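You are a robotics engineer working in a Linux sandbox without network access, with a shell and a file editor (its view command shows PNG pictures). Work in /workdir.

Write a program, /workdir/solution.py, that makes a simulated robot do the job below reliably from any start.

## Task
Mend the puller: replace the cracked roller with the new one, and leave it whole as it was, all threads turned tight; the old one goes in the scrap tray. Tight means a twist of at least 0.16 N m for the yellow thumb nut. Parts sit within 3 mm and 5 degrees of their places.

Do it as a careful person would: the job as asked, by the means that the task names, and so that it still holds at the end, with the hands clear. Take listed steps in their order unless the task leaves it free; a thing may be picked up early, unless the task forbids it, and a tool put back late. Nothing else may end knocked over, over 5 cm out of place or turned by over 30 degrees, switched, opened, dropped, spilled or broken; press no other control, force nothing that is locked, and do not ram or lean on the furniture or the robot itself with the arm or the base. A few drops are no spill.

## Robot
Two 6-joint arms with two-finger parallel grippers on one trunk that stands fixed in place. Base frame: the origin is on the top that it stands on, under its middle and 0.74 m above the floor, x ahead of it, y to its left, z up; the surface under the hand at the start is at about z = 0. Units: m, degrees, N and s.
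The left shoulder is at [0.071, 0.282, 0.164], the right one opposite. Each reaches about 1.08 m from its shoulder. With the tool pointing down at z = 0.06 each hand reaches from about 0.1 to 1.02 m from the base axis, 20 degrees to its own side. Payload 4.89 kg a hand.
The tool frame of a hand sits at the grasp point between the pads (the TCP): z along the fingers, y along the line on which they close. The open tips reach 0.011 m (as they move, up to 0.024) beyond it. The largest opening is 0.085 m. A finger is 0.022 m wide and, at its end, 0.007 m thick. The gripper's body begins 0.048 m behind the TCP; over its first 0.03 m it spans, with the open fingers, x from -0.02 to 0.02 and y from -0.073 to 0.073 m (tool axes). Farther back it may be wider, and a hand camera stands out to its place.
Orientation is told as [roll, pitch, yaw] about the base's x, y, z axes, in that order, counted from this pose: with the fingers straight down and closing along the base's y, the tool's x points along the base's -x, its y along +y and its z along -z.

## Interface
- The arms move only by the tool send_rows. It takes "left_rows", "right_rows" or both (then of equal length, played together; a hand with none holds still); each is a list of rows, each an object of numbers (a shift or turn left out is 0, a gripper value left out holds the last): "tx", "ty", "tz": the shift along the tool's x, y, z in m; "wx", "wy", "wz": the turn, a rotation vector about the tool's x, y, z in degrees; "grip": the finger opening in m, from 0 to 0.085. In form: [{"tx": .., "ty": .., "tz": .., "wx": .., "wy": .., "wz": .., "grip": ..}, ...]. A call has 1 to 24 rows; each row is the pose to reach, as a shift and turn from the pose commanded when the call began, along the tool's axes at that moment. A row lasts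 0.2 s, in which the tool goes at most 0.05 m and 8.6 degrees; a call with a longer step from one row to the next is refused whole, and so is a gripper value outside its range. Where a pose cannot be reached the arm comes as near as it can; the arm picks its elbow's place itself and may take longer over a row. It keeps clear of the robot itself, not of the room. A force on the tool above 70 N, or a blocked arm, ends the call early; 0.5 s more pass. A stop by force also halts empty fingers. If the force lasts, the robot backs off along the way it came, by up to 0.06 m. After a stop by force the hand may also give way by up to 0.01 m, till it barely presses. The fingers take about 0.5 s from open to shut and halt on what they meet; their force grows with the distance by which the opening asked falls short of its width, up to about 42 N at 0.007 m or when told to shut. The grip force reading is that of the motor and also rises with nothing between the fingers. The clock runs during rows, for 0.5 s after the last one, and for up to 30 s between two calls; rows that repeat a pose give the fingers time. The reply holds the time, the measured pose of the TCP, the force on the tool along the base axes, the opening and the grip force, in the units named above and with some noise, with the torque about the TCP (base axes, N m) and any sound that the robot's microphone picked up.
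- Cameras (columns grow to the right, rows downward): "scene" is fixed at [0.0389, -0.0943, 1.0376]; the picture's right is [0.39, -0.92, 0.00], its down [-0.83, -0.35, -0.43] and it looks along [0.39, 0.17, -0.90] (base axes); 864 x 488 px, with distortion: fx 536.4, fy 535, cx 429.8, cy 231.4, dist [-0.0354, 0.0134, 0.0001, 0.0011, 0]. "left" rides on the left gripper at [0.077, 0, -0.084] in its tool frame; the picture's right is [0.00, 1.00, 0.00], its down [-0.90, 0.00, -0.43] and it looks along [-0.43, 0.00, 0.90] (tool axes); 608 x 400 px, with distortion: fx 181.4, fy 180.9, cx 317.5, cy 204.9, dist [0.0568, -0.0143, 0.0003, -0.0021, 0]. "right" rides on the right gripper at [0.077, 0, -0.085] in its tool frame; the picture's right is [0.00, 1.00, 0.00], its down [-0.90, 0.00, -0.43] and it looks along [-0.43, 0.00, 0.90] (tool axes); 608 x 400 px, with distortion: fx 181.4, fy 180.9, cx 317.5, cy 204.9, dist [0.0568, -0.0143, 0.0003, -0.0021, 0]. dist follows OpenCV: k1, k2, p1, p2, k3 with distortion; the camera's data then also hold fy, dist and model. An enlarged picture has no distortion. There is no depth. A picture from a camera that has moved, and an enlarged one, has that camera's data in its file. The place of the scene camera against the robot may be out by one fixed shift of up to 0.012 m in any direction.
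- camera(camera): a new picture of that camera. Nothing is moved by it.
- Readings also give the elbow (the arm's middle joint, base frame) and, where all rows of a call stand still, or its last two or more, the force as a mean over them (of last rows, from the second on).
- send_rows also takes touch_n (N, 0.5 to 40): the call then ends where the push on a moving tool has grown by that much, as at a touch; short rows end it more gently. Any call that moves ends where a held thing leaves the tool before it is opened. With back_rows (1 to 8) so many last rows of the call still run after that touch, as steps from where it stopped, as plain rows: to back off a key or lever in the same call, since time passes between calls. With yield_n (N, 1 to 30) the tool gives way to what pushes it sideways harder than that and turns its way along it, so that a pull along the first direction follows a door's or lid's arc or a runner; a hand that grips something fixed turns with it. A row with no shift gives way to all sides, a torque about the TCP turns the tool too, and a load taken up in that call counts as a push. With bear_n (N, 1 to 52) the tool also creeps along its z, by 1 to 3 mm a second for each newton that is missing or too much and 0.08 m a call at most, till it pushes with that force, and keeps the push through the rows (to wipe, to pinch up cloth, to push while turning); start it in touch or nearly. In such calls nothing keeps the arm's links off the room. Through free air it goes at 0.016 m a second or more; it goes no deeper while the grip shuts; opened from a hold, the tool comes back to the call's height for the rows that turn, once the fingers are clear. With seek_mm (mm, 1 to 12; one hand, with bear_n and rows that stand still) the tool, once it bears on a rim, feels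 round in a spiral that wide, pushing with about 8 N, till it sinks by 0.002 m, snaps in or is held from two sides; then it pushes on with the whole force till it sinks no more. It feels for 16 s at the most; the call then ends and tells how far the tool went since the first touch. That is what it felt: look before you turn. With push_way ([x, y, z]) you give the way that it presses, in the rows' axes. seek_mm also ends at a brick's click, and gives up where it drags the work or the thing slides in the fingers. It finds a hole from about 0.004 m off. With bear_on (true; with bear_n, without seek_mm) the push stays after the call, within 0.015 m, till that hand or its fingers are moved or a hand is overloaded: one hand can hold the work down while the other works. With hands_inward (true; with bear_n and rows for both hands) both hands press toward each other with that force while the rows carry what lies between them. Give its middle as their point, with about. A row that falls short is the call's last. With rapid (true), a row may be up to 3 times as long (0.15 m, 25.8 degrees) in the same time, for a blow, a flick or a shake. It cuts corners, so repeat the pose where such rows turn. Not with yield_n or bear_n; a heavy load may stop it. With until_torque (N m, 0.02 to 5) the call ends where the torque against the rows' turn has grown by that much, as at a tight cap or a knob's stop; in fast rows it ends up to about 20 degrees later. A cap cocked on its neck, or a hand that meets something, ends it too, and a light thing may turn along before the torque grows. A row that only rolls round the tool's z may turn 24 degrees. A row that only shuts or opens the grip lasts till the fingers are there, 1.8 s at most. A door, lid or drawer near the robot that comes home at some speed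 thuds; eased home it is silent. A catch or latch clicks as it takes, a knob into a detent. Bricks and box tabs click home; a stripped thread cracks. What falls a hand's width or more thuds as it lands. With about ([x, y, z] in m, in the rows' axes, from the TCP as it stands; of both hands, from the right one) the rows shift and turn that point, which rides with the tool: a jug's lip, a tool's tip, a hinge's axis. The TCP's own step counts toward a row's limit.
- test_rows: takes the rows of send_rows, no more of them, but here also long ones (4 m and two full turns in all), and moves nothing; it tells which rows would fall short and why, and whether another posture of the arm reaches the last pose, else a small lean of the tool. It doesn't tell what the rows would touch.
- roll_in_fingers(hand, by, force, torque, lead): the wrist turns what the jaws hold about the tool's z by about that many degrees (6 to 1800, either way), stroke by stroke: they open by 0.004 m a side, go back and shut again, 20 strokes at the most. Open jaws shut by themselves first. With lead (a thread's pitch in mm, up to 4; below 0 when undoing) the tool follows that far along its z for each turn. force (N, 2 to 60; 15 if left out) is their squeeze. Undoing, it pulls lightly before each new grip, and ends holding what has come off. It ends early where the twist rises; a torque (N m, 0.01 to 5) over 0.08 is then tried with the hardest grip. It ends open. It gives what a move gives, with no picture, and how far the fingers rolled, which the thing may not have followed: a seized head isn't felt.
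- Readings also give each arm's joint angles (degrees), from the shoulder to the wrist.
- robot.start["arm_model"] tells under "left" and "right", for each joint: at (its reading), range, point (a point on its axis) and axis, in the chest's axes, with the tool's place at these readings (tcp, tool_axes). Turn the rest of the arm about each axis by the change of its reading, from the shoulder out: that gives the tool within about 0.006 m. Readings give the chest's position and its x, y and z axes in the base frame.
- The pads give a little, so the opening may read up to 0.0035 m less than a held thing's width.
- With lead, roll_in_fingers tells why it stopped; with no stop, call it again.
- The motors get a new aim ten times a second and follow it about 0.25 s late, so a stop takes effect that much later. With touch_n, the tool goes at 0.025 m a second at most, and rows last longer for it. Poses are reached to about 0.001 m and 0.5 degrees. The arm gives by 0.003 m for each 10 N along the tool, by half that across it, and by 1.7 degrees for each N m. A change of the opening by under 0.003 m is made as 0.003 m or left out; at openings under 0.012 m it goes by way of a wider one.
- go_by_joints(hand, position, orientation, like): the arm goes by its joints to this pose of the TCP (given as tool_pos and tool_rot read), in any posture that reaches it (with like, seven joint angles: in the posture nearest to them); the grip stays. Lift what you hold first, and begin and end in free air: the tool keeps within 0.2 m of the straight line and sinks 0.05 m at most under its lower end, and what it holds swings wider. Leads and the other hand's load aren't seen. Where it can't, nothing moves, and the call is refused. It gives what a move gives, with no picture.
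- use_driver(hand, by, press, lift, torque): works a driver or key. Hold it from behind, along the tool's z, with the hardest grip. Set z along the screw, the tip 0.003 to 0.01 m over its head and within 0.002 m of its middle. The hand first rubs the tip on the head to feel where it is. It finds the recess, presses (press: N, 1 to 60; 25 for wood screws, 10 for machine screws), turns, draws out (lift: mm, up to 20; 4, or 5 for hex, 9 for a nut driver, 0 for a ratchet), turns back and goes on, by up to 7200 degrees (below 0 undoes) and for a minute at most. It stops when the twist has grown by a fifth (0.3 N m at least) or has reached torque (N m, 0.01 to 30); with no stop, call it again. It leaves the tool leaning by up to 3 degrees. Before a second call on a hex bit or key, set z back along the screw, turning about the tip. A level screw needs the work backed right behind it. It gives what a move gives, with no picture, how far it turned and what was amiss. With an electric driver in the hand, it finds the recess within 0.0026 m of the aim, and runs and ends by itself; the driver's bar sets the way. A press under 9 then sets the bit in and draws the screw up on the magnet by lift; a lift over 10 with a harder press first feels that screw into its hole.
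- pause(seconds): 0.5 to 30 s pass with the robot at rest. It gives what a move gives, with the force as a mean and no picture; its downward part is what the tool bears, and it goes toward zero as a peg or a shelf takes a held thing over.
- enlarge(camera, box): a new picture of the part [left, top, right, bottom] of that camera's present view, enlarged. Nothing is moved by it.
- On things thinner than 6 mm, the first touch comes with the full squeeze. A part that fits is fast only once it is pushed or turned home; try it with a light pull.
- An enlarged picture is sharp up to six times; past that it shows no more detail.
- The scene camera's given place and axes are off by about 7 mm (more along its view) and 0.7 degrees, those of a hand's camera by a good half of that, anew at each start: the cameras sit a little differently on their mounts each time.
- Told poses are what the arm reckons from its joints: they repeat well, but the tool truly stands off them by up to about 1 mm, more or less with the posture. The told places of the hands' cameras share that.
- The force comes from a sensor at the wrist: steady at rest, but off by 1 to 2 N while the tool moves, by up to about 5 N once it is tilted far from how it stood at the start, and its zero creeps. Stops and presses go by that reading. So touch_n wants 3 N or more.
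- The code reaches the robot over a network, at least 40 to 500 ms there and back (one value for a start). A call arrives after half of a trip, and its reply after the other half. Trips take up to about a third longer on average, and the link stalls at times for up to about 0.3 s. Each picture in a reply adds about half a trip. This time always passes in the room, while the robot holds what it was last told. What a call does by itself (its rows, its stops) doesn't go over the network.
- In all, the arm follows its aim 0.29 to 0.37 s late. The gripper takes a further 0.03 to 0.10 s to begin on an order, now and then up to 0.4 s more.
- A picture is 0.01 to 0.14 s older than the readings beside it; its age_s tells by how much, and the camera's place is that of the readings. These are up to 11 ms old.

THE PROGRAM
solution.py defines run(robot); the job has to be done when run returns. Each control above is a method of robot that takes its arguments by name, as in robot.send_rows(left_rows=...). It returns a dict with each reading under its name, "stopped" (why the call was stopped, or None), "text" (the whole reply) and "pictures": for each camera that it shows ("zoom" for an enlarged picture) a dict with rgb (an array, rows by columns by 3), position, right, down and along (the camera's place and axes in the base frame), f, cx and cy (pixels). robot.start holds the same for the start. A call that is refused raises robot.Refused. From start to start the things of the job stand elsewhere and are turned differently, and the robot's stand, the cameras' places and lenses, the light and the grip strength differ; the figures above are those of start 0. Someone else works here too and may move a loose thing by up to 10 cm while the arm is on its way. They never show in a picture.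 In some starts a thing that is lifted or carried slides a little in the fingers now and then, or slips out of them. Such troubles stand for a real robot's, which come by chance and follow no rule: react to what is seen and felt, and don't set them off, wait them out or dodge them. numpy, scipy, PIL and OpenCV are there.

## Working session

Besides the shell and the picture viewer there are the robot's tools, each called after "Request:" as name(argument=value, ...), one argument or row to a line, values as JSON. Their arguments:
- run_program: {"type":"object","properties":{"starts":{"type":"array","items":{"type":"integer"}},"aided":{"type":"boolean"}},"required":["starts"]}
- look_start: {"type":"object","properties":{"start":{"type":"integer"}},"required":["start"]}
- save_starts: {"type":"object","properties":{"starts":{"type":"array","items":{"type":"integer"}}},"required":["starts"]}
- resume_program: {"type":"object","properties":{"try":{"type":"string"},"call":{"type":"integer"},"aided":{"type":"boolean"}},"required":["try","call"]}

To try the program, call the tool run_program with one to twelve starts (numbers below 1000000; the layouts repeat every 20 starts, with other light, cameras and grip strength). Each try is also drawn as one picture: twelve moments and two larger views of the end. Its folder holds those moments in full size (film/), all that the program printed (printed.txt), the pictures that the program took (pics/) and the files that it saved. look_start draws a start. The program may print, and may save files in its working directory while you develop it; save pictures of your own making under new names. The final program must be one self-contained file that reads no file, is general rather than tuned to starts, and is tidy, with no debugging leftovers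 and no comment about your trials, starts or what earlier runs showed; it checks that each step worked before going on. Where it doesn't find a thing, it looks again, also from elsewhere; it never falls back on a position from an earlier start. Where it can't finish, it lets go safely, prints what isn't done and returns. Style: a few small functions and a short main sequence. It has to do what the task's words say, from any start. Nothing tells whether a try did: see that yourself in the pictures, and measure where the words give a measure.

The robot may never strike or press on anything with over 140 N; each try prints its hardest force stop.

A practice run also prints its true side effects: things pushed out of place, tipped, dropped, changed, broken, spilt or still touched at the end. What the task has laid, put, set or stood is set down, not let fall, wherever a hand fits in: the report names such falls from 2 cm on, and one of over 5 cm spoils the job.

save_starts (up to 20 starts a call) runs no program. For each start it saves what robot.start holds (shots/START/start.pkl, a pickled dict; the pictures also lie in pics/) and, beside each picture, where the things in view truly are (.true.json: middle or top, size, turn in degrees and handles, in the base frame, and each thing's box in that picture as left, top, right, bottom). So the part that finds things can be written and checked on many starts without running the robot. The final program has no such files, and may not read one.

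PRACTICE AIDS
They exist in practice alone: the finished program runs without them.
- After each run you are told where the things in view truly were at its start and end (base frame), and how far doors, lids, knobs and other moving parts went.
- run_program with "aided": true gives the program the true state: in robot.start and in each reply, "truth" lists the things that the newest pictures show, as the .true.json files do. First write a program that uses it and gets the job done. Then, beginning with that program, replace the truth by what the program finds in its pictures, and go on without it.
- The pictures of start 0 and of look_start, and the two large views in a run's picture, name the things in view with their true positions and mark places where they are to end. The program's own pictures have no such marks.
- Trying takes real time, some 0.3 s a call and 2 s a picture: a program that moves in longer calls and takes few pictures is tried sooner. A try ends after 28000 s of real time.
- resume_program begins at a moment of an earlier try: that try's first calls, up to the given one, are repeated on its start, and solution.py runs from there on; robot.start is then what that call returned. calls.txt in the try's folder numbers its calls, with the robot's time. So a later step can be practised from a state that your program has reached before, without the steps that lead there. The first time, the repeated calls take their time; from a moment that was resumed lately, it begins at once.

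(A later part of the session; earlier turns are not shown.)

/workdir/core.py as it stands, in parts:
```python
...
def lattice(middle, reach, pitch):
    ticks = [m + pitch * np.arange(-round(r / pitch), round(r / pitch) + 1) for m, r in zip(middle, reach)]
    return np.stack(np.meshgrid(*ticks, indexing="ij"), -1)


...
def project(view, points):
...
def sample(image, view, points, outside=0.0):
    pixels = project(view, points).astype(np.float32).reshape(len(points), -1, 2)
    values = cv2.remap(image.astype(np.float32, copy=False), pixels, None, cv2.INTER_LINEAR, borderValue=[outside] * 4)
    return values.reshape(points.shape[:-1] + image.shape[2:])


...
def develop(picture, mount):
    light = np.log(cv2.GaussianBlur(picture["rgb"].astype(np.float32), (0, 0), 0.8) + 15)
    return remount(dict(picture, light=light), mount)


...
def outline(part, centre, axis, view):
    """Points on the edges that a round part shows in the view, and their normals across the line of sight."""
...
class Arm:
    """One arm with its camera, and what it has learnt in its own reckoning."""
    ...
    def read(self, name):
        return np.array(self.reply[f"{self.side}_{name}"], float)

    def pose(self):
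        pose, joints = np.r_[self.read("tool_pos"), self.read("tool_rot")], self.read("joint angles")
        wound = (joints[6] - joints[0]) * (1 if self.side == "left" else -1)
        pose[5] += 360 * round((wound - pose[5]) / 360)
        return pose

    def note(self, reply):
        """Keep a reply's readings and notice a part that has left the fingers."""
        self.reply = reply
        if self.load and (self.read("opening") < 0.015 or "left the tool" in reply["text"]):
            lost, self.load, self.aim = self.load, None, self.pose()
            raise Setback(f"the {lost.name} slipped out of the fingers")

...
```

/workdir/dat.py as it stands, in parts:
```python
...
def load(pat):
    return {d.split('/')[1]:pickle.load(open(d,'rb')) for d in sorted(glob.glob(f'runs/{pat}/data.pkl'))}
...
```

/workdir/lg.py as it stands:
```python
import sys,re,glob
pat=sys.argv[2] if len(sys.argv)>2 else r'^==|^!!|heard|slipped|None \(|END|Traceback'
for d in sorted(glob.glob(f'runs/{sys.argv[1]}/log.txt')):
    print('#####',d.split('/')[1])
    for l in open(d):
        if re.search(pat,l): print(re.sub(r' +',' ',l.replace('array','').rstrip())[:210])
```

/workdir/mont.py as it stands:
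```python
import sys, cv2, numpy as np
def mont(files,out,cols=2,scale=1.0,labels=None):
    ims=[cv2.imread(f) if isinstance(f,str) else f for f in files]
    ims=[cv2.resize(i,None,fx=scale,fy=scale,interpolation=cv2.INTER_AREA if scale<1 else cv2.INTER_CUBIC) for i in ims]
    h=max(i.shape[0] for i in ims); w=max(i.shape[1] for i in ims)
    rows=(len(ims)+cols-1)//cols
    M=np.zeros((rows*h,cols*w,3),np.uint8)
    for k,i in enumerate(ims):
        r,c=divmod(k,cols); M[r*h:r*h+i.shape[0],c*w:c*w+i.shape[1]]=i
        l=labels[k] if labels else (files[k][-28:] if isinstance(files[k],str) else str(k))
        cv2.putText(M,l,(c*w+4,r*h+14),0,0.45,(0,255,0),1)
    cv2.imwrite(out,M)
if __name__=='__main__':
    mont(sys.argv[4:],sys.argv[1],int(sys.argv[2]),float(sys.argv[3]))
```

```bash
cd /workdir; show(){ sed -n "/$2/,\$p" runs/048_start$1/log.txt | sed 's/array//g; s/  */ /g; s/stopped in row//; s/(left hand)://' | grep -v "choose\|tq " | cut -c1-200 | head -$3; }; echo 301; show 301 "pick left new roller" 34; echo; echo 302; show 302 "pick left new roller" 36
```

```text
301
== #278 533.3 pick left new roller
 sightings (view view) new roller -> ([0.37 0.108 0.023] [ 0.25 -0.192 0.023])
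 fit 30 new roller 2 guess [0.37 0.108 0.023] -> (([0.3726, 0.1088, 0.0202]), ([ 0., -0., 1.]), 0.51) ([0.373, 0.108, 0.02], 21.0, 0) 1.1
 fit 31 new roller 1 guess [0.3726 0.1088 0.0202] -> (([0.3731, 0.1085, 0.0202]), ([ 0., -0., 1.]), 0.66) ([0.373, 0.108, 0.02], 21.0, 0) 0.0
== #307 575.8 thread_on left
 fit 32 new roller 1 guess [0.2501 0.0743 0.172 ] -> (([0.2502, 0.075 , 0.1714]), ([-0. , 0.01, 1. ]), 0.59) ([0.25, 0.075, 0.172], 37.0, 0) 0.1
 gauge [0.8908 0.5601 0.6973] lean 0.2
 settle 5 [0.3715 0.2474]
 #325 599.9 send_rows left [0.2495, 0.0735, 0.1225] [0.3, 0.4, -120.2] op 0.0497  3  TOUCH []
 #328 604.2 send_rows left [0.2496, 0.0735, 0.1225] [0.1, 0.3, -115.8] op 0.0497  4  TOUCH []
 #331 608.5 send_rows left [0.2497, 0.0735, 0.1223] [-0.1, 0.2, -112.3] op 0.0497  4  TOUCH []
 #334 612.8 send_rows left [0.2493, 0.0735, 0.1224] [0.4, 0.2, -107.8] op 0.0497  4  TOUCH []
 #337 617.1 send_rows left [0.2499, 0.0736, 0.1211] [-0.1, 0.1, -104.1] op 0.0497  4  TOUCH []
 #340 621.7 send_rows left [0.2494, 0.0735, 0.1151] [-0.1, 0.1, -99.9] op 0.0497  6  TOUCH []
 #343 626.4 send_rows left [0.2493, 0.0735, 0.1097] [0.3, 0.1, -96.2] op 0.0497  6  TOUCH []
 #346 630.9 send_rows left [0.2499, 0.0735, 0.1045] [-0.3, 0.3, -91.8] op 0.0497  6  TOUCH []
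 #349 635.0 send_rows left [0.25, 0.0736, 0.1069] [-0.1, 0.4, -89.5] op 0.0497  3  TOUCH []
 #352 639.2 send_rows left [0.25, 0.0723, 0.107] [0.1, -0.1, -84.5] op 0.0499  4  TOUCH []
 #355 643.3 send_rows left [0.2502, 0.0724, 0.1089] [0.3, 0.4, -81.1] op 0.0499  4  TOUCH []
 #358 647.6 send_rows left [0.25, 0.0732, 0.1096] [-0.1, 0.0, -75.2] op 0.0497  4  TOUCH []
 #361 651.9 send_rows left [0.2499, 0.0736, 0.1099] [0.0, -0.1, -71.8] op 0.0491  4  TOUCH []
 #364 656.1 send_rows left [0.25, 0.0738, 0.1103] [0.0, 0.5, -68.2] op 0.0484  4  TOUCH []
 #367 660.4 send_rows left [0.2504, 0.0729, 0.1102] [-0.1, 0.0, -65.4] op 0.0489  4  TOUCH []
 #370 664.6 send_rows left [0.2506, 0.0727, 0.1103] [0.1, 0.0, -61.8] op 0.0491  4  TOUCH []
!! thread_on the new roller won't go onto the shaft
== #373 665.9 lay left [0.2501 0.2143 0. ]
 #376 668.9 send_rows left [0.2502, 0.0733, 0.1134] [-0.2, 0.0, -62.0] op 0.0491  4  the force on the tool passed its limit at 77 N (the readings are from after the ['stops so far: 1, the hardest at 7
!! lay the left arm was held up
== #378 668.9 lay left [0.3101 0.2143 0. ]
 #381 672.0 send_rows left [0.25, 0.0737, 0.1152] [-0.2, 0.1, -62.1] op 0.0491  4  the force on the tool passed its limit at 70 N (the readings are from after the ['stops so far: 2, the hardest at 77 
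!! lay the left arm was held up
== #383 672.0 lay left [ 0.1301 -0.0257 0. ]
 #386 675.2 send_rows left [0.2496, 0.0749, 0.1214] [-0.3, 0.2, -62.2] op 0.0491  4  the force on the tool passed its limit at 90 N (the readings are from after the ['stops so far: 3, the hardest at 9
!! lay the left arm was held up

302
== #278 453.0 pick left new roller
 sightings (view view) new roller -> ([0.178 0.126 0.017] [ 0.292 -0.252 0.023])
 fit 30 new roller 2 guess [0.178 0.126 0.017] -> (([0.18 , 0.1273, 0.0197]), ([0., 0., 1.]), 0.58) ([0.18, 0.127, 0.02], 170.0, 0) 1.4
 fit 31 new roller 1 guess [0.18 0.1273 0.0197] -> (([0.1805, 0.1273, 0.0197]), ([0., 0., 1.]), 0.69) ([0.18, 0.127, 0.02], 170.0, 0) 0.0
== #307 485.9 thread_on left
 fit 32 new roller 1 guess [0.3004 0.024 0.172 ] -> (([0.2998, 0.0241, 0.1713]), ([0. , 0.01, 1. ]), 0.58) ([0.3, 0.024, 0.171], 125.0, 1) 0.5
 gauge [ 0.6485 -0.0956 1.0309] lean 0.7
 settle 5 [0.5181 0.1031]
 #325 506.6 send_rows left [0.3, 0.0231, 0.1015] [-0.4, 0.8, -119.8] op 0.0496  9  TOUCH []
 #328 509.9 send_rows left [0.2999, 0.0234, 0.1047] [0.0, 0.6, -117.0] op 0.0496  3  TOUCH []
 #331 513.2 send_rows left [0.2996, 0.0224, 0.1048] [0.0, 0.8, -112.4] op 0.05  4  TOUCH []
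 #334 516.6 send_rows left [0.2999, 0.0233, 0.1053] [0.1, 0.8, -107.6] op 0.0496  4  TOUCH []
 #337 519.8 send_rows left [0.3001, 0.0235, 0.1056] [-0.2, 0.4, -103.9] op 0.0492  3  TOUCH []
 #340 523.1 send_rows left [0.3, 0.0229, 0.1059] [0.0, 0.8, -99.5] op 0.0488  3  TOUCH []
 #343 526.4 send_rows left [0.3002, 0.0235, 0.1062] [0.1, 1.0, -97.2] op 0.0484  3  TOUCH []
 #346 529.6 send_rows left [0.3002, 0.0225, 0.1067] [-0.4, 0.6, -92.5] op 0.0492  3  TOUCH []
 #349 532.9 send_rows left [0.3001, 0.0229, 0.1066] [0.2, 0.9, -89.1] op 0.0496  4  TOUCH []
 #352 536.5 send_rows left [0.3004, 0.0228, 0.1071] [-0.1, 0.6, -83.7] op 0.05  4  TOUCH []
 #355 539.9 send_rows left [0.3003, 0.0237, 0.1075] [-0.1, 0.7, -79.9] op 0.05  4  TOUCH []
 #358 543.1 send_rows left [0.3004, 0.0237, 0.1078] [-0.2, 1.0, -75.6] op 0.0496  3  TOUCH []
 #361 546.3 send_rows left [0.3007, 0.0225, 0.108] [-0.2, 0.7, -71.6] op 0.0492  3  TOUCH []
 #364 549.6 send_rows left [0.3009, 0.022, 0.1083] [-0.2, 0.4, -68.2] op 0.0484  4  TOUCH []
 #367 553.0 send_rows left [0.3004, 0.0231, 0.1087] [0.2, 0.8, -65.1] op 0.0488  4  TOUCH []
 #370 556.3 send_rows left [0.3002, 0.0238, 0.1084] [0.1, 0.9, -60.1] op 0.0496  4  TOUCH []
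!! thread_on the new roller won't go onto the shaft
== #373 557.3 lay left [ 0.1804 -0.076 0. ]
 #379 566.0 send_rows left [0.1861, -0.079, 0.056] [0.4, 0.2, -43.9] op 0.0496  13  TOUCH []
!! lay the new roller found no footing
== #381 566.0 lay left [0.2604 0.184 0. ]
 #387 576.1 send_rows left [0.2604, 0.1838, 0.0565] [-0.4, 0.6, -14.9] op 0.0496  13  TOUCH []
!! lay the new roller found no footing
== #389 576.1 lay left [ 0.4004 -0.116 0. ]
 #397 588.3 send_rows left [0.401, -0.1151, 0.0558] [0.1, 0.6, 120.3] op 0.0496  13  TOUCH []
!! lay the new roller found no footing
== #399 588.3 lay left [ 0.2004 -0.136 0. ]
 #405 600.4 send_rows left [0.2008, -0.1359, 0.0557] [0.3, 0.9, -15.3] op 0.0496  14  TOUCH []
```

```bash
cd /workdir && show(){ sed -n "/$2/,\$p" runs/048_start$1/log.txt | sed 's/array//g; s/  */ /g; s/stopped in row//; s/(left hand)://' | grep -v "choose\|tq " | cut -c1-200 | head -$3; }; echo 307; show 307 "pick right cracked" 48; echo; echo 312; show 312 "pick right cracked" 30
```

```text
307
== #218 356.4 pick right cracked roller
 sightings (view view) cracked roller -> ([0.334 0.174 0.017] [ 0.34 0.204 -0.049] [0.25 0.072 0.065] [0.436 0.084 0.071])
 fit 25 cracked roller 2 guess [0.2504 0.0739 0.07 ] -> (([0.2505, 0.074 , 0.0693]), ([-0., 0., 1.]), 0.51) ([0.25, 0.074, 0.07], -90.0, 0) 1.6
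 fit 26 cracked roller 1 guess [0.2505 0.074 0.0693] -> (([0.2503, 0.0743, 0.0693]), ([-0., 0., 1.]), 0.48) ([0.25, 0.074, 0.07], -90.0, 0) 0.0
== #246 386.1 scrap right
 sightings (view view) scrap tray 0.02 0.02 -> ([ 0.25 -0.222 0.02 ])
 #248 387.5 send_rows right [0.2497, 0.075, 0.1493] [-0.1, -0.2, 89.9] op 0.0392  5 (right hand): the held thing left the tool []
!! scrap the cracked roller slipped out of the fingers
== #248 387.5 pick right cracked roller
 sightings (view view) cracked roller -> ([0.334 0.174 0.017] [ 0.34 0.204 -0.049] [0.25 0.072 0.065] [0.412 0.216 0.053])
 fit 28 cracked roller 2 guess [0.334 0.174 0.017] -> (([0.3332, 0.1725, 0.0197]), ([ 0., -0., 1.]), 0.55) ([0.25, 0.074, 0.07], -90.0, 0) 1.2
 fit 29 cracked roller 1 guess [0.3332 0.1725 0.0197] -> (([0.3333, 0.1726, 0.0197]), ([ 0., -0., 1.]), 0.73) ([0.25, 0.074, 0.07], -90.0, 0) 0.0
== #278 420.9 scrap right
 sightings (view view) scrap tray 0.02 0.02 -> ([ 0.25 -0.222 0.02 ])
 sightings (view) scrap tray 0.02 0.02 -> ([ 0.25 -0.222 0.02 ])
== #283 427.8 lay right [ 0.25 -0.222 0.004]
 #288 435.3 send_rows right [0.2506, -0.2221, 0.0422] [-0.1, 0.1, 0.3] op 0.0496  18 (right hand): TOUCH []
 sightings (view view) cracked roller -> ([0.25 0.078 0.053] [ 0.25 -0.222 0.041] [ 0.502 -0.042 0.179] [0.436 0.09 0.071])
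 fit 31 cracked roller 2 guess [ 0.2506 -0.2221 0.0242] -> (([ 0.2504, -0.2223, 0.0232]), ([0.02, 0. , 1. ]), 0.52) ([0.25, 0.074, 0.07], -90.0, 0) 1.2
 sightings (view view) scrap tray 0.02 0.02 -> ([ 0.25 -0.222 0.02 ])
== #310 453.2 pick left new roller
 sightings (view view) new roller -> ([ 0.25 -0.228 0.017] [ 0.25 -0.264 -0.049])
 fit 33 new roller 2 guess [ 0.25 -0.228 0.017] -> (([ 0.2507, -0.222 , 0.0238]), ([-0.03, 0. , 1. ]), 0.52) ([0.25, -0.222, 0.024], 145.0, 0) 1.1
 fit 34 new roller 1 guess [ 0.2507 -0.222 0.0238] -> (([ 0.2509, -0.2224, 0.0238]), ([-0.03, 0. , 1. ]), 0.61) ([0.25, -0.222, 0.024], 145.0, 0) 0.0
== #339 484.5 thread_on left
 #342 486.1 send_rows left [0.2492, -0.2211, 0.0976] [-0.1, 0.1, -120.1] op 0.0  5  the held thing left the tool []
!! thread_on the new roller slipped out of the fingers
== #342 486.1 pick left new roller
 sightings (view view) new roller -> ([ 0.25 -0.228 0.017] [ 0.25 -0.264 -0.049])
 fit 36 new roller 2 guess [ 0.25 -0.228 0.017] -> (([ 0.2488, -0.2211, 0.0233]), ([-0.02, 0. , 1. ]), 0.56) ([0.249, -0.221, 0.024], 144.0, 0) 2.4
 fit 37 new roller 1 guess [ 0.2488 -0.2211 0.0233] -> (([ 0.2492, -0.2213, 0.0233]), ([-0.02, 0. , 1. ]), 0.64) ([0.249, -0.221, 0.024], 144.0, 0) 0.0
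== #372 520.5 thread_on left
 #376 525.6 send_rows left [0.2496, 0.0249, 0.1897] [0.0, 0.5, -82.5] op 0.0  7  the held thing left the tool ['heard: thud, thud']
!! thread_on the new roller slipped out of the fingers
== #376 525.6 pick left new roller
 sightings (view view) new roller -> ([ 0.25 -0.15 0.011])
 fit 39 new roller 2 guess [ 0.25 -0.15 0.011] -> (([ 0.2499, -0.1421, 0.024 ]), ([0.05, 1. , 0. ]), 0.36) ([0.249, -0.142, 0.025], 177.0, 90) 1.2
 fit 40 new roller 1 guess [ 0.2499 -0.1421 0.024 ] -> (([ 0.2493, -0.1423, 0.024 ]), ([0.05, 1. , 0. ]), 0.54) ([0.249, -0.142, 0.025], 177.0, 90) 0.0
== #406 559.2 thread_on left
!! thread_on the new roller lies askew in the fingers
== #408 559.2 lay left [0.3098 0.2138 0. ]
 #431 576.4 send_rows left [0.3106, 0.2234, 0.0343] [-0.4, 59.8, 89.6] op 0.0484  18  TOUCH []
== #432 577.4 pick left new roller
 sightings (view view) new roller -> ([0.31 0.228 0.011])
 fit 42 new roller 2 guess [0.3106 0.2139 0.0288] -> (([0.3095, 0.2261, 0.0198]), ([ 0., -0., 1.]), 0.5) ([0.311, 0.226, 0.02], -46.0, 0) 1.2
 fit 43 new roller 1 guess [0.3095 0.2261 0.0198] -> (([0.3103, 0.2262, 0.0198]), ([ 0., -0., 1.]), 0.75) ([0.311, 0.226, 0.02], -46.0, 0) 0.0
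== #462 609.9 thread_on left
 fit 44 new roller 1 guess [0.2498 0.0738 0.172 ] -> (([0.2502, 0.0726, 0.1728]), ([0.01, 0.01, 1. ]), 0.62) ([0.25, 0.073, 0.173], -151.0, 1) 0.1

312
== #228 366.6 pick right cracked roller
 sightings (view view) cracked roller -> ([0.358 0.162 0.011] [0.25 0.132 0.059])
 fit 25 cracked roller 2 guess [0.2497 0.1244 0.07 ] -> (([0.2503, 0.1247, 0.0707]), ([-0., 0., 1.]), 0.46) ([0.25, 0.124, 0.07], -90.0, 0) 1.1
 fit 26 cracked roller 1 guess [0.2503 0.1247 0.0707] -> (([0.2499, 0.1234, 0.0707]), ([-0., 0., 1.]), 0.46) ([0.25, 0.124, 0.07], -90.0, 0) 0.0
== #256 394.5 scrap right
 sightings (view view) scrap tray 0.02 0.02 -> ([ 0.25 -0.168 0.02 ])
 #258 396.6 send_rows right [0.2508, 0.1231, 0.1881] [-0.4, 0.2, 89.7] op 0.0  7 (right hand): the held thing left the tool []
!! scrap the cracked roller slipped out of the fingers
== #258 396.6 pick right cracked roller
 sightings (view view) cracked roller -> ([0.358 0.156 0.017] [0.25 0.132 0.059])
 fit 28 cracked roller 2 guess [0.358 0.156 0.017] -> (([0.3563, 0.1543, 0.0219]), ([-0.02, -0. , 1. ]), 0.56) ([0.25, 0.124, 0.07], -90.0, 0) 1.6
 fit 29 cracked roller 1 guess [0.3563 0.1543 0.0219] -> (([0.3547, 0.1534, 0.0219]), ([-0.02, -0. , 1. ]), 0.68) ([0.25, 0.124, 0.07], -90.0, 0) 0.0
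== #292 429.7 scrap right
 sightings (view view) scrap tray 0.02 0.02 -> ([ 0.25 -0.168 0.02 ])
 sightings (view) scrap tray 0.02 0.02 -> ([ 0.25 -0.168 0.02 ])
== #297 436.0 lay right [ 0.25 -0.168 0.004]
 #302 443.0 send_rows right [0.2507, -0.1679, 0.0444] [0.0, 1.0, 15.0] op 0.0496  18 (right hand): TOUCH []
 sightings (view view) cracked roller -> ([0.25 0.126 0.065] [ 0.25 -0.168 0.041])
 fit 31 cracked roller 2 guess [ 0.2504 -0.168 0.0265] -> (([ 0.2517, -0.1666, 0.0238]), ([ 0.01, -0.02, 1. ]), 0.51) ([0.25, 0.124, 0.07], -90.0, 0) 1.1
 sightings (view view) scrap tray 0.02 0.02 -> ([ 0.25 -0.168 0.02 ])
== #324 461.1 pick left new roller
 sightings (view view) new roller -> ([ 0.25 -0.174 0.017])
 fit 33 new roller 2 guess [ 0.25 -0.174 0.017] -> (([ 0.251 , -0.1684, 0.0242]), ([0.01, 0. , 1. ]), 0.56) ([0.251, -0.168, 0.024], 68.0, 0) 1.3
 fit 34 new roller 1 guess [ 0.251 -0.1684 0.0242] -> (([ 0.2519, -0.1678, 0.0242]), ([0.01, 0. , 1. ]), 0.65) ([0.251, -0.168, 0.024], 68.0, 0) 0.0
== #353 492.6 thread_on left
 #356 494.1 send_rows left [0.2535, -0.1683, 0.0993] [0.3, 0.3, -134.9] op 0.0  5  the held thing left the tool []
!! thread_on the new roller slipped out of the fingers
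== #356 494.1 pick left new roller
 sightings (view view) new roller -> ([ 0.25 -0.174 0.017])
 fit 36 new roller 2 guess [ 0.25 -0.174 0.017] -> (([ 0.2515, -0.169 , 0.0238]), ([0., 0., 1.]), 0.57) ([0.252, -0.168, 0.024], 66.0, 0) 1.5
```

```bash
cd /workdir && python lg.py '048_*' 'left the tool|^!!|in the way' | cut -c1-170 | grep -v "no footing\|held up\|won't go\|no pose\|slipped out" ; python - <<'EOF'
import pickle
D=pickle.load(open('runs/048_start307/data.pkl','rb'))
for d in D:
    if d['kind']=='survey': print(d['time'],d['truth'].get('scrap tray',{}).get('centre'),d['truth']['new roller']['centre'])
EOF
for s in 10 305 304; do grep -A7 "left the tool" runs/048_start$s/log.txt | grep "fit .* 2 guess" | sed 's/array//g; s/  */ /g' | cut -c1-200; done; grep -B6 -A12 "in the way" runs/048_start309/log.txt | sed 's/array//g; s/  */ /g' | cut -c1-200 | head -20
```

```text
##### 048_start0
##### 048_start10
 #533 830.2 send_rows left [0.2393, 0.2358, 0.1223] [0.2, 0.0, -75.2] op 0.0 stopped in row 7 (left hand): the held thing left the tool []
##### 048_start11
##### 048_start301
 #396 681.5 send_rows left [0.2492, 0.0751, 0.1763] [0.1, 0.1, -62.2] op 0.0 stopped in row 5 (left hand): the held thing left the tool ['stops so far: 4, the hardest at 
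##### 048_start302
##### 048_start303
 #352 468.6 send_rows left [0.2141, 0.1452, 0.1024] [0.1, 0.3, 45.0] op 0.0 stopped in row 5 (left hand): the held thing left the tool []
##### 048_start304
 #173 328.6 send_rows left [0.18, 0.0731, 0.1904] [-0.1, 0.0, -44.8] op 0.0 stopped in row 20 (left hand): the held thing left the tool ['heard: thud']
##### 048_start305
 #175 326.6 send_rows left [0.2903, 0.2139, 0.1813] [0.0, 0.0, -59.8] op 0.0 stopped in row 1 (left hand): the held thing left the tool ['heard: thud']
##### 048_start307
 #248 387.5 send_rows right [0.2497, 0.075, 0.1493] [-0.1, -0.2, 89.9] op 0.0392 stopped in row 5 (right hand): the held thing left the tool []
 #342 486.1 send_rows left [0.2492, -0.2211, 0.0976] [-0.1, 0.1, -120.1] op 0.0 stopped in row 5 (left hand): the held thing left the tool []
 #376 525.6 send_rows left [0.2496, 0.0249, 0.1897] [0.0, 0.5, -82.5] op 0.0 stopped in row 7 (left hand): the held thing left the tool ['heard: thud, thud']
!! thread_on the new roller lies askew in the fingers
##### 048_start308
!! pick the thumb nut is no longer where it was
!! fasten the thumb nut is no longer where it was
##### 048_start309
!! pick something is in the way beside the new roller
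##### 048_start312
 #258 396.6 send_rows right [0.2508, 0.1231, 0.1881] [-0.4, 0.2, 89.7] op 0.0 stopped in row 7 (right hand): the held thing left the tool []
 #356 494.1 send_rows left [0.2535, -0.1683, 0.0993] [0.3, 0.3, -134.9] op 0.0 stopped in row 5 (left hand): the held thing left the tool []
10.4 [0.25, -0.22, 0.015] [0.333, 0.173, 0.02]
57.4 [0.25, -0.22, 0.015] [0.333, 0.173, 0.02]
100.4 [0.25, -0.22, 0.015] [0.333, 0.173, 0.02]
320.7 [0.25, -0.22, 0.015] [0.333, 0.173, 0.02]
363.0 [0.25, -0.22, 0.015] [0.333, 0.173, 0.02]
396.6 [0.25, -0.22, 0.015] [0.333, 0.173, 0.02]
443.8 [0.25, -0.22, 0.015] [0.25, -0.222, 0.024]
459.5 [0.25, -0.22, 0.015] [0.25, -0.222, 0.024]
496.0 [0.249, -0.219, 0.015] [0.249, -0.221, 0.024]
534.1 [0.249, -0.273, 0.015] [0.249, -0.142, 0.025]
587.4 [0.249, -0.273, 0.015] [0.311, 0.226, 0.02]
691.3 [0.249, -0.273, 0.015] [0.13, -0.025, 0.02]
 fit 52 thumb nut 2 guess [0.166 0.168 0.005] -> (([0.167, 0.166, 0.008]), ([0.09, 0.01, 1. ]), 0.47) ([0.168, 0.166, 0.008], -157.0, 0) 1.8
 fit 22 thumb nut 2 guess [0.286 0.216 0.005] -> (([0.2885, 0.2133, 0.0076]), ([-0., -0., 1.]), 0.53) ([0.29, 0.214, 0.008], 135.0, 0) 1.8
 fit 22 thumb nut 2 guess [ 0.058 -0.018 -0.007] -> (([ 0.0532, -0.0195, -0.0113]), ([ 0.14, 0.99, -0.02]), 0.17) ([0.061, -0.014, 0.008], 56.0, 180) 2.0
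== #278 431.6 pick left new roller
 sightings (view view) new roller -> ([ 0.178 0.024 -0.019] [ 0.298 -0.198 0.017])
 fit 30 new roller 2 guess [ 0.178 0.024 -0.019] -> (([ 0.1731, 0.02 , -0.0033]), ([-0.89, 0.45, 0. ]), 0.1) ([0.18, 0.023, 0.02], 49.0, 0) 1.2
 choose left new roller [ 0.1731 0.02 -0.0033] <6> -> [ 0.1731 0.02 0.0077 0. 0. -26.7809]
 fit 31 new roller 1 guess [ 0.1731 0.02 -0.0033] -> (([ 0.1822, 0.0168, -0.0033]), ([-0.89, 0.45, 0. ]), 0.1) ([0.18, 0.023, 0.02], 49.0, 0) 0.0
 #306 462.0 send_rows left [0.1813, 0.0176, 0.0167] [-0.1, 0.2, -26.8] op 0.068 stopped in row 10 (left hand): TOUCH []
!! pick something is in the way beside the new roller
== #306 462.0 pick left new roller
 sightings (view view) new roller -> ([0.178 0.024 0.017] [ 0.298 -0.198 0.017])
 fit 33 new roller 2 guess [0.178 0.024 0.017] -> (([0.1803, 0.0244, 0.0199]), ([-0., -0., 1.]), 0.55) ([0.18, 0.023, 0.02], 49.0, 0) 1.5
 choose left new roller [0.1803 0.0244 0.0199] <63> -> [ 0.1803 0.0244 0.0378 0. 0. 30. ]
 fit 34 new roller 1 guess [0.1803 0.0244 0.0199] -> (([0.1797, 0.0236, 0.0199]), ([-0., -0., 1.]), 0.7) ([0.18, 0.023, 0.02], 49.0, 0) 0.0
== #336 494.7 thread_on left
 choose left new roller [0.2997 0.0741 0.07 ] ([ 0.2997 0.074 0.088 0. 0.1634 -90. ] [ 0.2997 0.0741 0.088 0. 0.1634 90. ]) -> [ 0.2997 0.074 0.088 0. 0.1634 -90. ]
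 fit 35 new roller 1 guess [0.2997 0.0741 0.172 ] -> (([0.2999, 0.0738, 0.1719]), ([-0.01, 0.01, 1. ]), 0.63) ([0.3, 0.073, 0.172], -71.0, 0) 0.1
 gauge [-0.0989 0.3301 -0.3821] lean 0.4
 choose left new roller [0.2997 0.0741 0.07 ] ([ 0.2993 0.0741 0.0876 0. 0.4469 -90. ] [ 0.3 0.0741 0.0876 0. 0.4469 90. ]) -> [ 0.2993 0.0741 0.0876 0. 0.4469 -90. ]
 settle 1 [-0.1368 -0.3785]
 #350 511.5 send_rows left [0.2994, 0.0744, 0.1209] [0.1, 0.1, -119.9] op 0.0491 stopped in row 3 (left hand): TOUCH []
```

View /workdir/runs/048_start304/film.png

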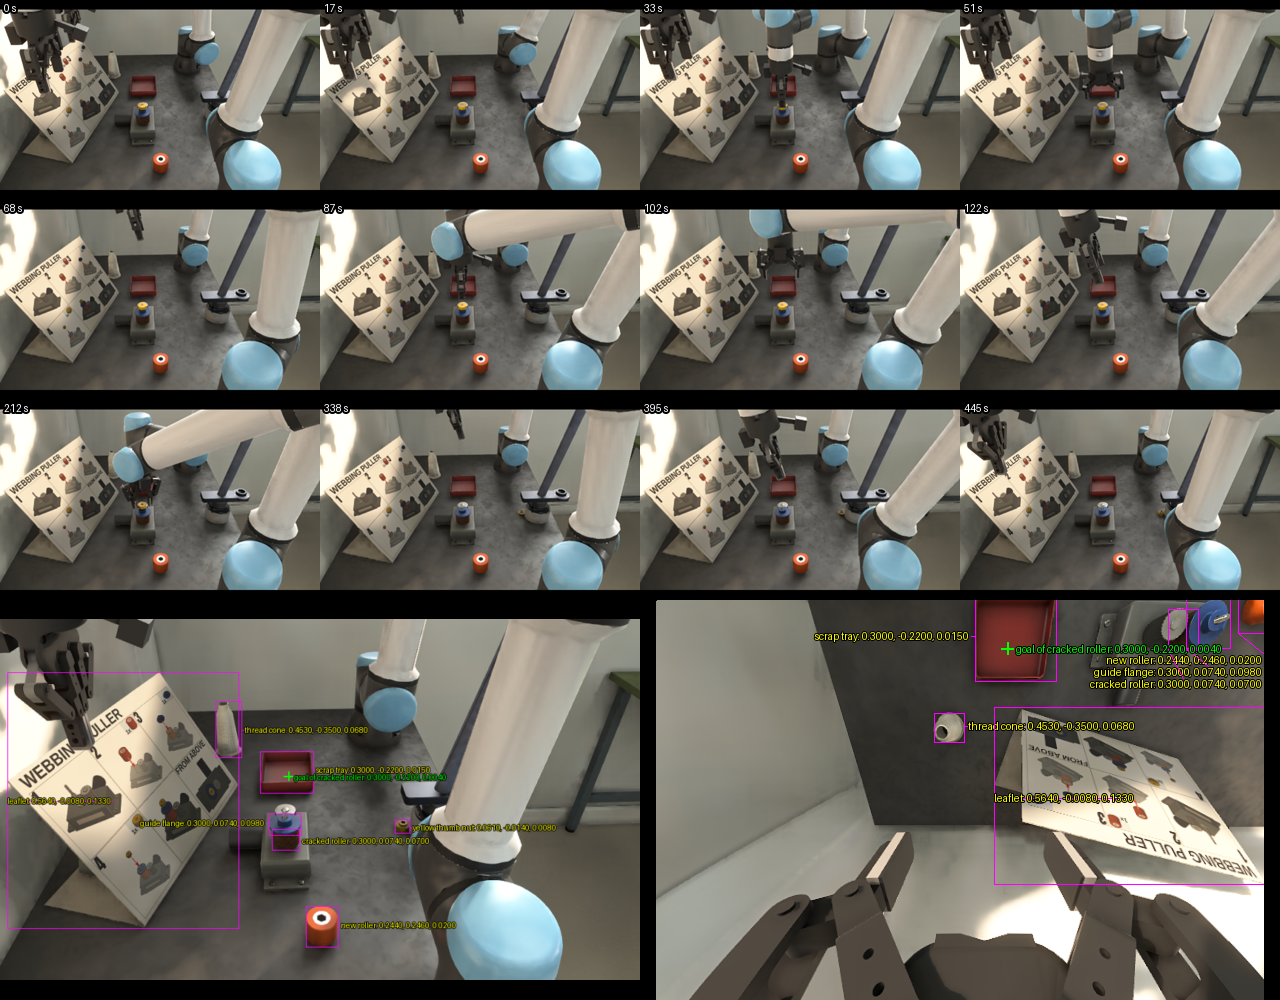

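```bash
cd /workdir && cat core.py > solution.py && cat >> solution.py <<'EOF'

def run(robot):
    arm=Arm(robot,'left')
    def show(t): print(t,arm.pose().round(4).tolist(),arm.read('force'),arm.read('torque'),arm.reply['stopped'])
    arm.note(robot.pause(seconds=0.5)); show('start')
    for k in range(3):
        arm.note(robot.send_rows(left_rows=[{}]*10,bear_n=18,yield_n=2)); show('bear')
    print([ (t['name'],t['centre'],t['yaw']) for t in robot.camera(camera='left')['truth'] if 'new' in t['name']])
EOF
```

```text
(no output)
```

Request:
resume_program(
  try="runs/048_start301",
  call=337,
  aided=true,
)

```text
start 301: the program ran to its end; ended at 628 s after 5 calls; force stops 0; side effects: wp roller is still touched; picture: runs/049_start301/film.png
truly, at the start (base frame, m): new roller middle [0.373, 0.108, 0.02], turned 21.0 degrees; guide flange middle [0.25, 0.074, 0.098], turned -90.0 degrees; yellow thumb nut middle [0.25, 0.074, 0.114], turned -90.0 degrees; cracked roller middle [0.25, 0.074, 0.07], turned -90.0 degrees; scrap tray top [0.25, -0.22, 0.004], turned 90.0 degrees; leaflet middle [0.54, -0.061, 0.133], turned -89.0 degrees; thread cone middle [0.403, -0.35, 0.068], turned 3.0 degrees
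truly, at the end (base frame, m): new roller middle [0.25, 0.074, 0.091], turned 24.0 degrees; guide flange middle [0.151, 0.174, 0.008], turned -45.0 degrees; yellow thumb nut middle [0.13, 0.073, 0.008], turned 152.0 degrees; cracked roller middle [0.249, -0.216, 0.024], turned -165.0 degrees; scrap tray top [0.25, -0.22, 0.004], turned 90.0 degrees; scrap tray middle [0.25, -0.22, 0.015], turned -90.0 degrees; leaflet middle [0.54, -0.061, 0.133], turned -89.0 degrees; thread cone middle [0.403, -0.35, 0.068], turned 3.0 degrees
start [0.2495, 0.0733, 0.1213, 0.1, 0.1, -104.1] [ 7.5 -2.2 -7. ] [-0.04 -0.3   0.02] None
bear [0.2501, 0.0735, 0.1098, -0.8, -0.2, -103.5] [-1.4 -1.3 15.8] [ 0.04 -0.28  0.16] None
bear [0.2501, 0.0735, 0.1095, -0.7, -0.3, -103.6] [ 1.5 -1.1 17.7] [ 0.04 -0.25  0.1 ] None
bear [0.2503, 0.0737, 0.1092, -0.7, -0.3, -103.6] [ 1.5 -1.3 17.9] [ 0.05 -0.25  0.09] None
[('new roller', [0.25, 0.074, 0.091], 24.0)]
```

```bash
cd /workdir && cat > dat2.py <<'EOF'
import pickle,glob,numpy as np,cv2
from mont import mont
import core
np.set_printoptions(precision=3,suppress=True,linewidth=220)
def view(v):
    v=dict(v,rgb=cv2.imdecode(v['rgb'],1)); return core.develop(v,np.zeros(6))
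def load(pat):
    return {d.split('/')[1]:pickle.load(open(d,'rb')) for d in sorted(glob.glob(f'runs/{pat}/data.pkl'))}
def draw(v,part=None,c=None,a=None):
    im=v['rgb'][:,:,::-1].copy()
    if c is not None:
        for u in core.project(v,core.outline(part,c,a,v)[0]): cv2.circle(im,(int(u[0]*16),int(u[1]*16)),12,(0,255,0),-1,cv2.LINE_AA,4)
    return im
PARTS={p.name:p for p in (core.NUT,core.FLANGE,core.NEW,core.OLD)}
EOF
cat > t8.py <<'EOF'
from dat2 import *; from core import *
D=load('048_*')
for k in D:
    out=[]
    for d in D[k]:
        if d['kind']=='fit' and 'roller' in d['part'] and len(d['views'])==2 and d['found']:
            c,a=d['found']; is_true=np.linalg.norm(c-d['truth'][0])<0.005
            if not is_true: continue
            P=c+lattice((0,0,0),(0.02,0.02,0.016),0.004).reshape(-1,3); P=P[np.hypot(*(P-c)[:,:2].T)<0.021]
            s=[]
            for v in map(view,d['views']):
                l=np.median(sample(v['light'],v,P[None])[0],0); s.append(l-[0,0,0])
            l=np.mean(s,0); out.append((d['part'][0],round(float(l[0]-l[1]),2),round(float(l[0]-l[2]),2),int(np.exp(l[0]))))
    print(k[4:],out[:5])
EOF
python t8.py
```

```text
start0 [('c', 0.2, 0.3, 105), ('c', 0.15, 0.16, 117), ('n', 0.53, 0.96, 253)]
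start10 [('c', 0.33, 0.6, 148), ('c', 0.31, 0.56, 137), ('n', 0.7, 1.3, 162)]
start11 [('c', 0.21, 0.36, 147), ('c', 0.16, 0.26, 139), ('n', 0.49, 0.97, 227)]
start301 [('c', 0.19, 0.3, 137), ('c', 0.15, 0.23, 149), ('n', 0.7, 1.15, 203)]
start302 [('c', 0.33, 0.48, 134), ('c', 0.28, 0.38, 137), ('n', 0.64, 1.1, 245)]
start303 [('c', 0.23, 0.38, 124), ('c', 0.17, 0.27, 127), ('n', 0.49, 0.92, 252), ('n', 0.5, 0.92, 257)]
start304 []
start305 [('c', 0.25, 0.45, 145), ('c', 0.21, 0.37, 167), ('n', 0.65, 1.15, 242)]
start307 [('c', 0.29, 0.51, 135), ('n', 0.73, 1.25, 200), ('n', 0.73, 1.25, 210), ('n', 0.73, 1.25, 196), ('n', 0.75, 1.31, 212)]
start308 [('c', 0.23, 0.36, 117), ('c', 0.2, 0.3, 97), ('n', 0.67, 1.21, 245)]
start309 [('c', 0.27, 0.47, 148), ('c', 0.26, 0.42, 142), ('n', 0.39, 0.79, 268)]
start312 [('c', 0.29, 0.53, 130), ('n', 0.71, 1.19, 184), ('n', 0.71, 1.18, 189), ('n', 0.75, 1.34, 236), ('n', 0.75, 1.3, 200)]
```

```bash
cd /workdir && cat core.py > solution.py && cat >> solution.py <<'EOF'

def run(robot):
    arm=Arm(robot,'left')
    def show(t): print(t,arm.pose().round(4).tolist(),arm.read('force'),arm.read('torque'),arm.reply['stopped'])
    arm.note(robot.pause(seconds=0.5)); show('start')
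    for k in range(3):
        arm.note(robot.send_rows(left_rows=[{'wz':w} for w in (2,4,4,2,0,-2,-4,-4,-2,0)],bear_n=15)); show('bear')
EOF
```

```text
(no output)
```

Request:
resume_program(
  try="runs/048_start301",
  call=337,
  aided=true,
)

```text
start 301: the program ran to its end; ended at 628 s after 4 calls; force stops 0; side effects: wp roller is still touched; picture: runs/050_start301/film.png
truly, at the start (base frame, m): new roller middle [0.373, 0.108, 0.02], turned 21.0 degrees; guide flange middle [0.25, 0.074, 0.098], turned -90.0 degrees; yellow thumb nut middle [0.25, 0.074, 0.114], turned -90.0 degrees; cracked roller middle [0.25, 0.074, 0.07], turned -90.0 degrees; scrap tray top [0.25, -0.22, 0.004], turned 90.0 degrees; leaflet middle [0.54, -0.061, 0.133], turned -89.0 degrees; thread cone middle [0.403, -0.35, 0.068], turned 3.0 degrees
truly, at the end (base frame, m): new roller middle [0.25, 0.074, 0.07], turned 26.0 degrees; guide flange middle [0.151, 0.174, 0.008], turned -45.0 degrees; yellow thumb nut middle [0.13, 0.073, 0.008], turned 152.0 degrees; cracked roller middle [0.249, -0.216, 0.024], turned -165.0 degrees; scrap tray top [0.25, -0.22, 0.004], turned 90.0 degrees; scrap tray middle [0.25, -0.22, 0.015], turned -90.0 degrees; leaflet middle [0.54, -0.061, 0.133], turned -89.0 degrees; thread cone middle [0.403, -0.35, 0.068], turned 3.0 degrees
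start [0.2495, 0.0733, 0.1213, 0.1, 0.1, -104.1] [ 7.5 -2.2 -7. ] [-0.04 -0.3   0.02] None
bear [0.2494, 0.0732, 0.108, 0.1, 0.2, -104.1] [5.9 1.  4. ] [-0.07 -0.2   0.03] None
bear [0.2495, 0.0733, 0.094, -0.2, 0.0, -103.9] [6.3 0.2 3.4] [ 0.03 -0.1   0.04] None
bear [0.2495, 0.0732, 0.0877, -0.2, 0.1, -103.9] [ 2.8  2.7 12.5] [ 0.01 -0.26 -0.01] None
```

Request:
resume_program(
  try="runs/048_start302",
  call=325,
  aided=true,
)

```text
start 302: the program ran to its end; ended at 516 s after 4 calls; force stops 0; side effects: wp roller is still touched; picture: runs/051_start302/film.png
truly, at the start (base frame, m): new roller middle [0.18, 0.127, 0.02], turned 170.0 degrees; guide flange middle [0.3, 0.024, 0.098], turned -90.0 degrees; yellow thumb nut middle [0.3, 0.024, 0.114], turned -90.0 degrees; cracked roller middle [0.3, 0.024, 0.07], turned -90.0 degrees; scrap tray top [0.3, -0.27, 0.004], turned 90.0 degrees; leaflet middle [0.546, 0.106, 0.133], turned -80.0 degrees; thread cone middle [0.453, -0.4, 0.068], turned 3.0 degrees; scrap tray middle [0.3, -0.27, 0.015], turned -90.0 degrees
truly, at the end (base frame, m): new roller middle [0.3, 0.024, 0.07], turned 95.0 degrees; guide flange middle [0.36, 0.164, 0.008], turned 15.0 degrees; yellow thumb nut middle [0.181, 0.024, 0.008], turned 138.0 degrees; cracked roller middle [0.298, -0.271, 0.024], turned -150.0 degrees; scrap tray top [0.3, -0.27, 0.004], turned 90.0 degrees; leaflet middle [0.546, 0.106, 0.133], turned -80.0 degrees; scrap tray middle [0.3, -0.27, 0.015], turned -90.0 degrees; thread cone middle [0.453, -0.4, 0.068], turned 3.0 degrees
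start [0.2997, 0.0231, 0.1016, -0.4, 1.0, -119.7] [ 1.3  2.2 -1.6] [0.21 0.04 0.01] None
bear [0.3, 0.0234, 0.0891, -0.3, 0.8, -119.6] [-2.2  4.8 14.7] [0.39 0.   0.06] None
bear [0.3001, 0.0233, 0.089, -0.4, 0.9, -119.5] [-2.8  6.2 14.6] [0.18 0.13 0.04] None
bear [0.3001, 0.0233, 0.0889, -0.4, 0.9, -119.5] [-3.8  6.4 17.7] [0.47 0.08 0.11] None
```

```bash
cd /workdir && for s in 0 10 11 303 305 308 309; do echo "-- $s"; awk '/thread_on left/{n++} /pick left new roller/{f=1} /pick left guide/{f=0} f&&/TOUCH|gauge|settle/' runs/048_start$s/log.txt | sed 's/send_rows left//; s/op.*//' | awk '{$1="";$2=""; printf "%s;",$0} END{print ""}' | sed 's/\[0\.[0-9]*, -*0\.[0-9]*, /[/g; s/\] \[-*[0-9.]*, -*[0-9.]*,//g' | cut -c1-400; done; python lg.py '048_*' 'wring|off_seat left guide' | awk '/####/{printf "\n%s ",$2} /wring/{printf "w%s ",$NF} /off_seat/{gsub(/[\[\]]/,""); printf "(%.2f %.2f) ",$6*1000,$7*1000}'
```

```text
-- 0
  0.4624 1.2736] lean 0.1;  [ 0.1655 -0.3445];  [0.1229] [-119.9];  [0.1242 -116.1];  [0.1234] [-111.9];  [0.1241] [-108.4];  [0.1225] [-103.8];  [0.1225 -100.1];  [0.1221] [-95.7];  [0.1176] [-92.2];  [0.097 -88.0];  [0.0917 -84.1];
-- 10
  -0.2641 1.8052] lean 14.9;  [ 0.154 -0.2322];  [0.1249 -119.7];  [0.1248 -116.1];  [0.1245 -112.1];  [0.1244 -107.9];  [0.0913 -104.3];
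-- 11
  0.6044 0.4693] lean 15.3;  [0.4093 0.209 ];  [0.1232 -119.9];  [0.1232 -116.2];  [0.1233 -111.8];  [0.1233 -108.1];  [0.1235 -104.1];  [0.1234 -100.0];  [0.124 -96.1];  [0.1231 -91.8];  [0.123 -88.0];  [0.1224 -84.1];  [0.1234 -79.9];  [0.0897 -76.1];
-- 303
  0.1124 -0.2091 0.364 ] lean 0.3;  [0.4049 0.0154];  [0.1211 -120.1];  [0.121] [-115.8];  [0.1206] [-112.1];  [0.0875 -108.0];
-- 305
  0.5886 0.3627 -0.3879] lean -0.0;  [-0.1928 -0.0723];  [0.0874 -119.8];
-- 308
  0.1235 0.8047] lean 0.4;  [ 0.0009 -0.261 ];  [0.1227] [-120.0];  [0.1223] [-116.2];  [0.123 -111.7];  [0.089 -107.9];
-- 309
  [0.0167 -26.8];  0.3301 -0.3821] lean 0.4;  [-0.1368 -0.3785];  [0.1209] [-119.9];  [0.113] [-116.0];  [0.0876 -112.3];

048_start0 (-0.20 1.10) (-0.20 1.10) (-0.30 0.70) (-0.60 0.30) (-0.30 0.20) (0.10 0.40) (0.00 -0.00) w0.45 w0.31 w0.3 
048_start10 (0.10 0.70) (0.40 0.70) (0.00 0.70) (-0.30 0.70) (-0.20 0.50) (-0.10 0.70) (-0.20 0.30) (-0.30 -0.30) (-0.20 0.40) (0.00 -0.20) w0.29 w0.26 w0.29 
048_start11 (-0.80 -0.40) (-0.60 -0.30) (0.00 -0.30) (-0.20 -0.60) (-0.10 -0.40) (0.00 0.10) (-0.20 -0.50) (-0.20 0.80) (-0.10 0.90) (-0.20 0.80) (-0.00 -0.20) (-0.20 -0.20) w0.36 w0.31 w0.29 
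048_start301 
048_start302 
048_start303 (0.70 0.10) (0.50 0.10) (0.10 0.00) (-0.30 0.10) w0.3 w0.26 w0.3 
048_start304 
048_start305 (0.50 -0.10) (0.40 -0.20) (-0.00 -0.30) (-0.30 -0.60) (-0.30 0.40) (0.20 0.70) (-0.20 0.50) (0.10 -0.30) (-0.10 -0.00) (-0.20 -0.30) (-0.10 0.00) (0.20 0.50) w0.33 w0.34 w0.42 
048_start307 
048_start308 (-0.50 0.00) (-0.70 0.40) (-0.00 0.40) (-0.20 0.00) w0.29 w0.27 w0.29 
048_start309 (-0.20 0.10) (-0.10 0.20) (-0.10 -0.30) (-0.20 0.10) (-0.30 0.60) (0.40 0.80) (-0.10 0.10) (0.30 0.60) (-0.10 0.80) (-0.50 0.20) w0.38 w0.3 w0.3 
048_start312 
```

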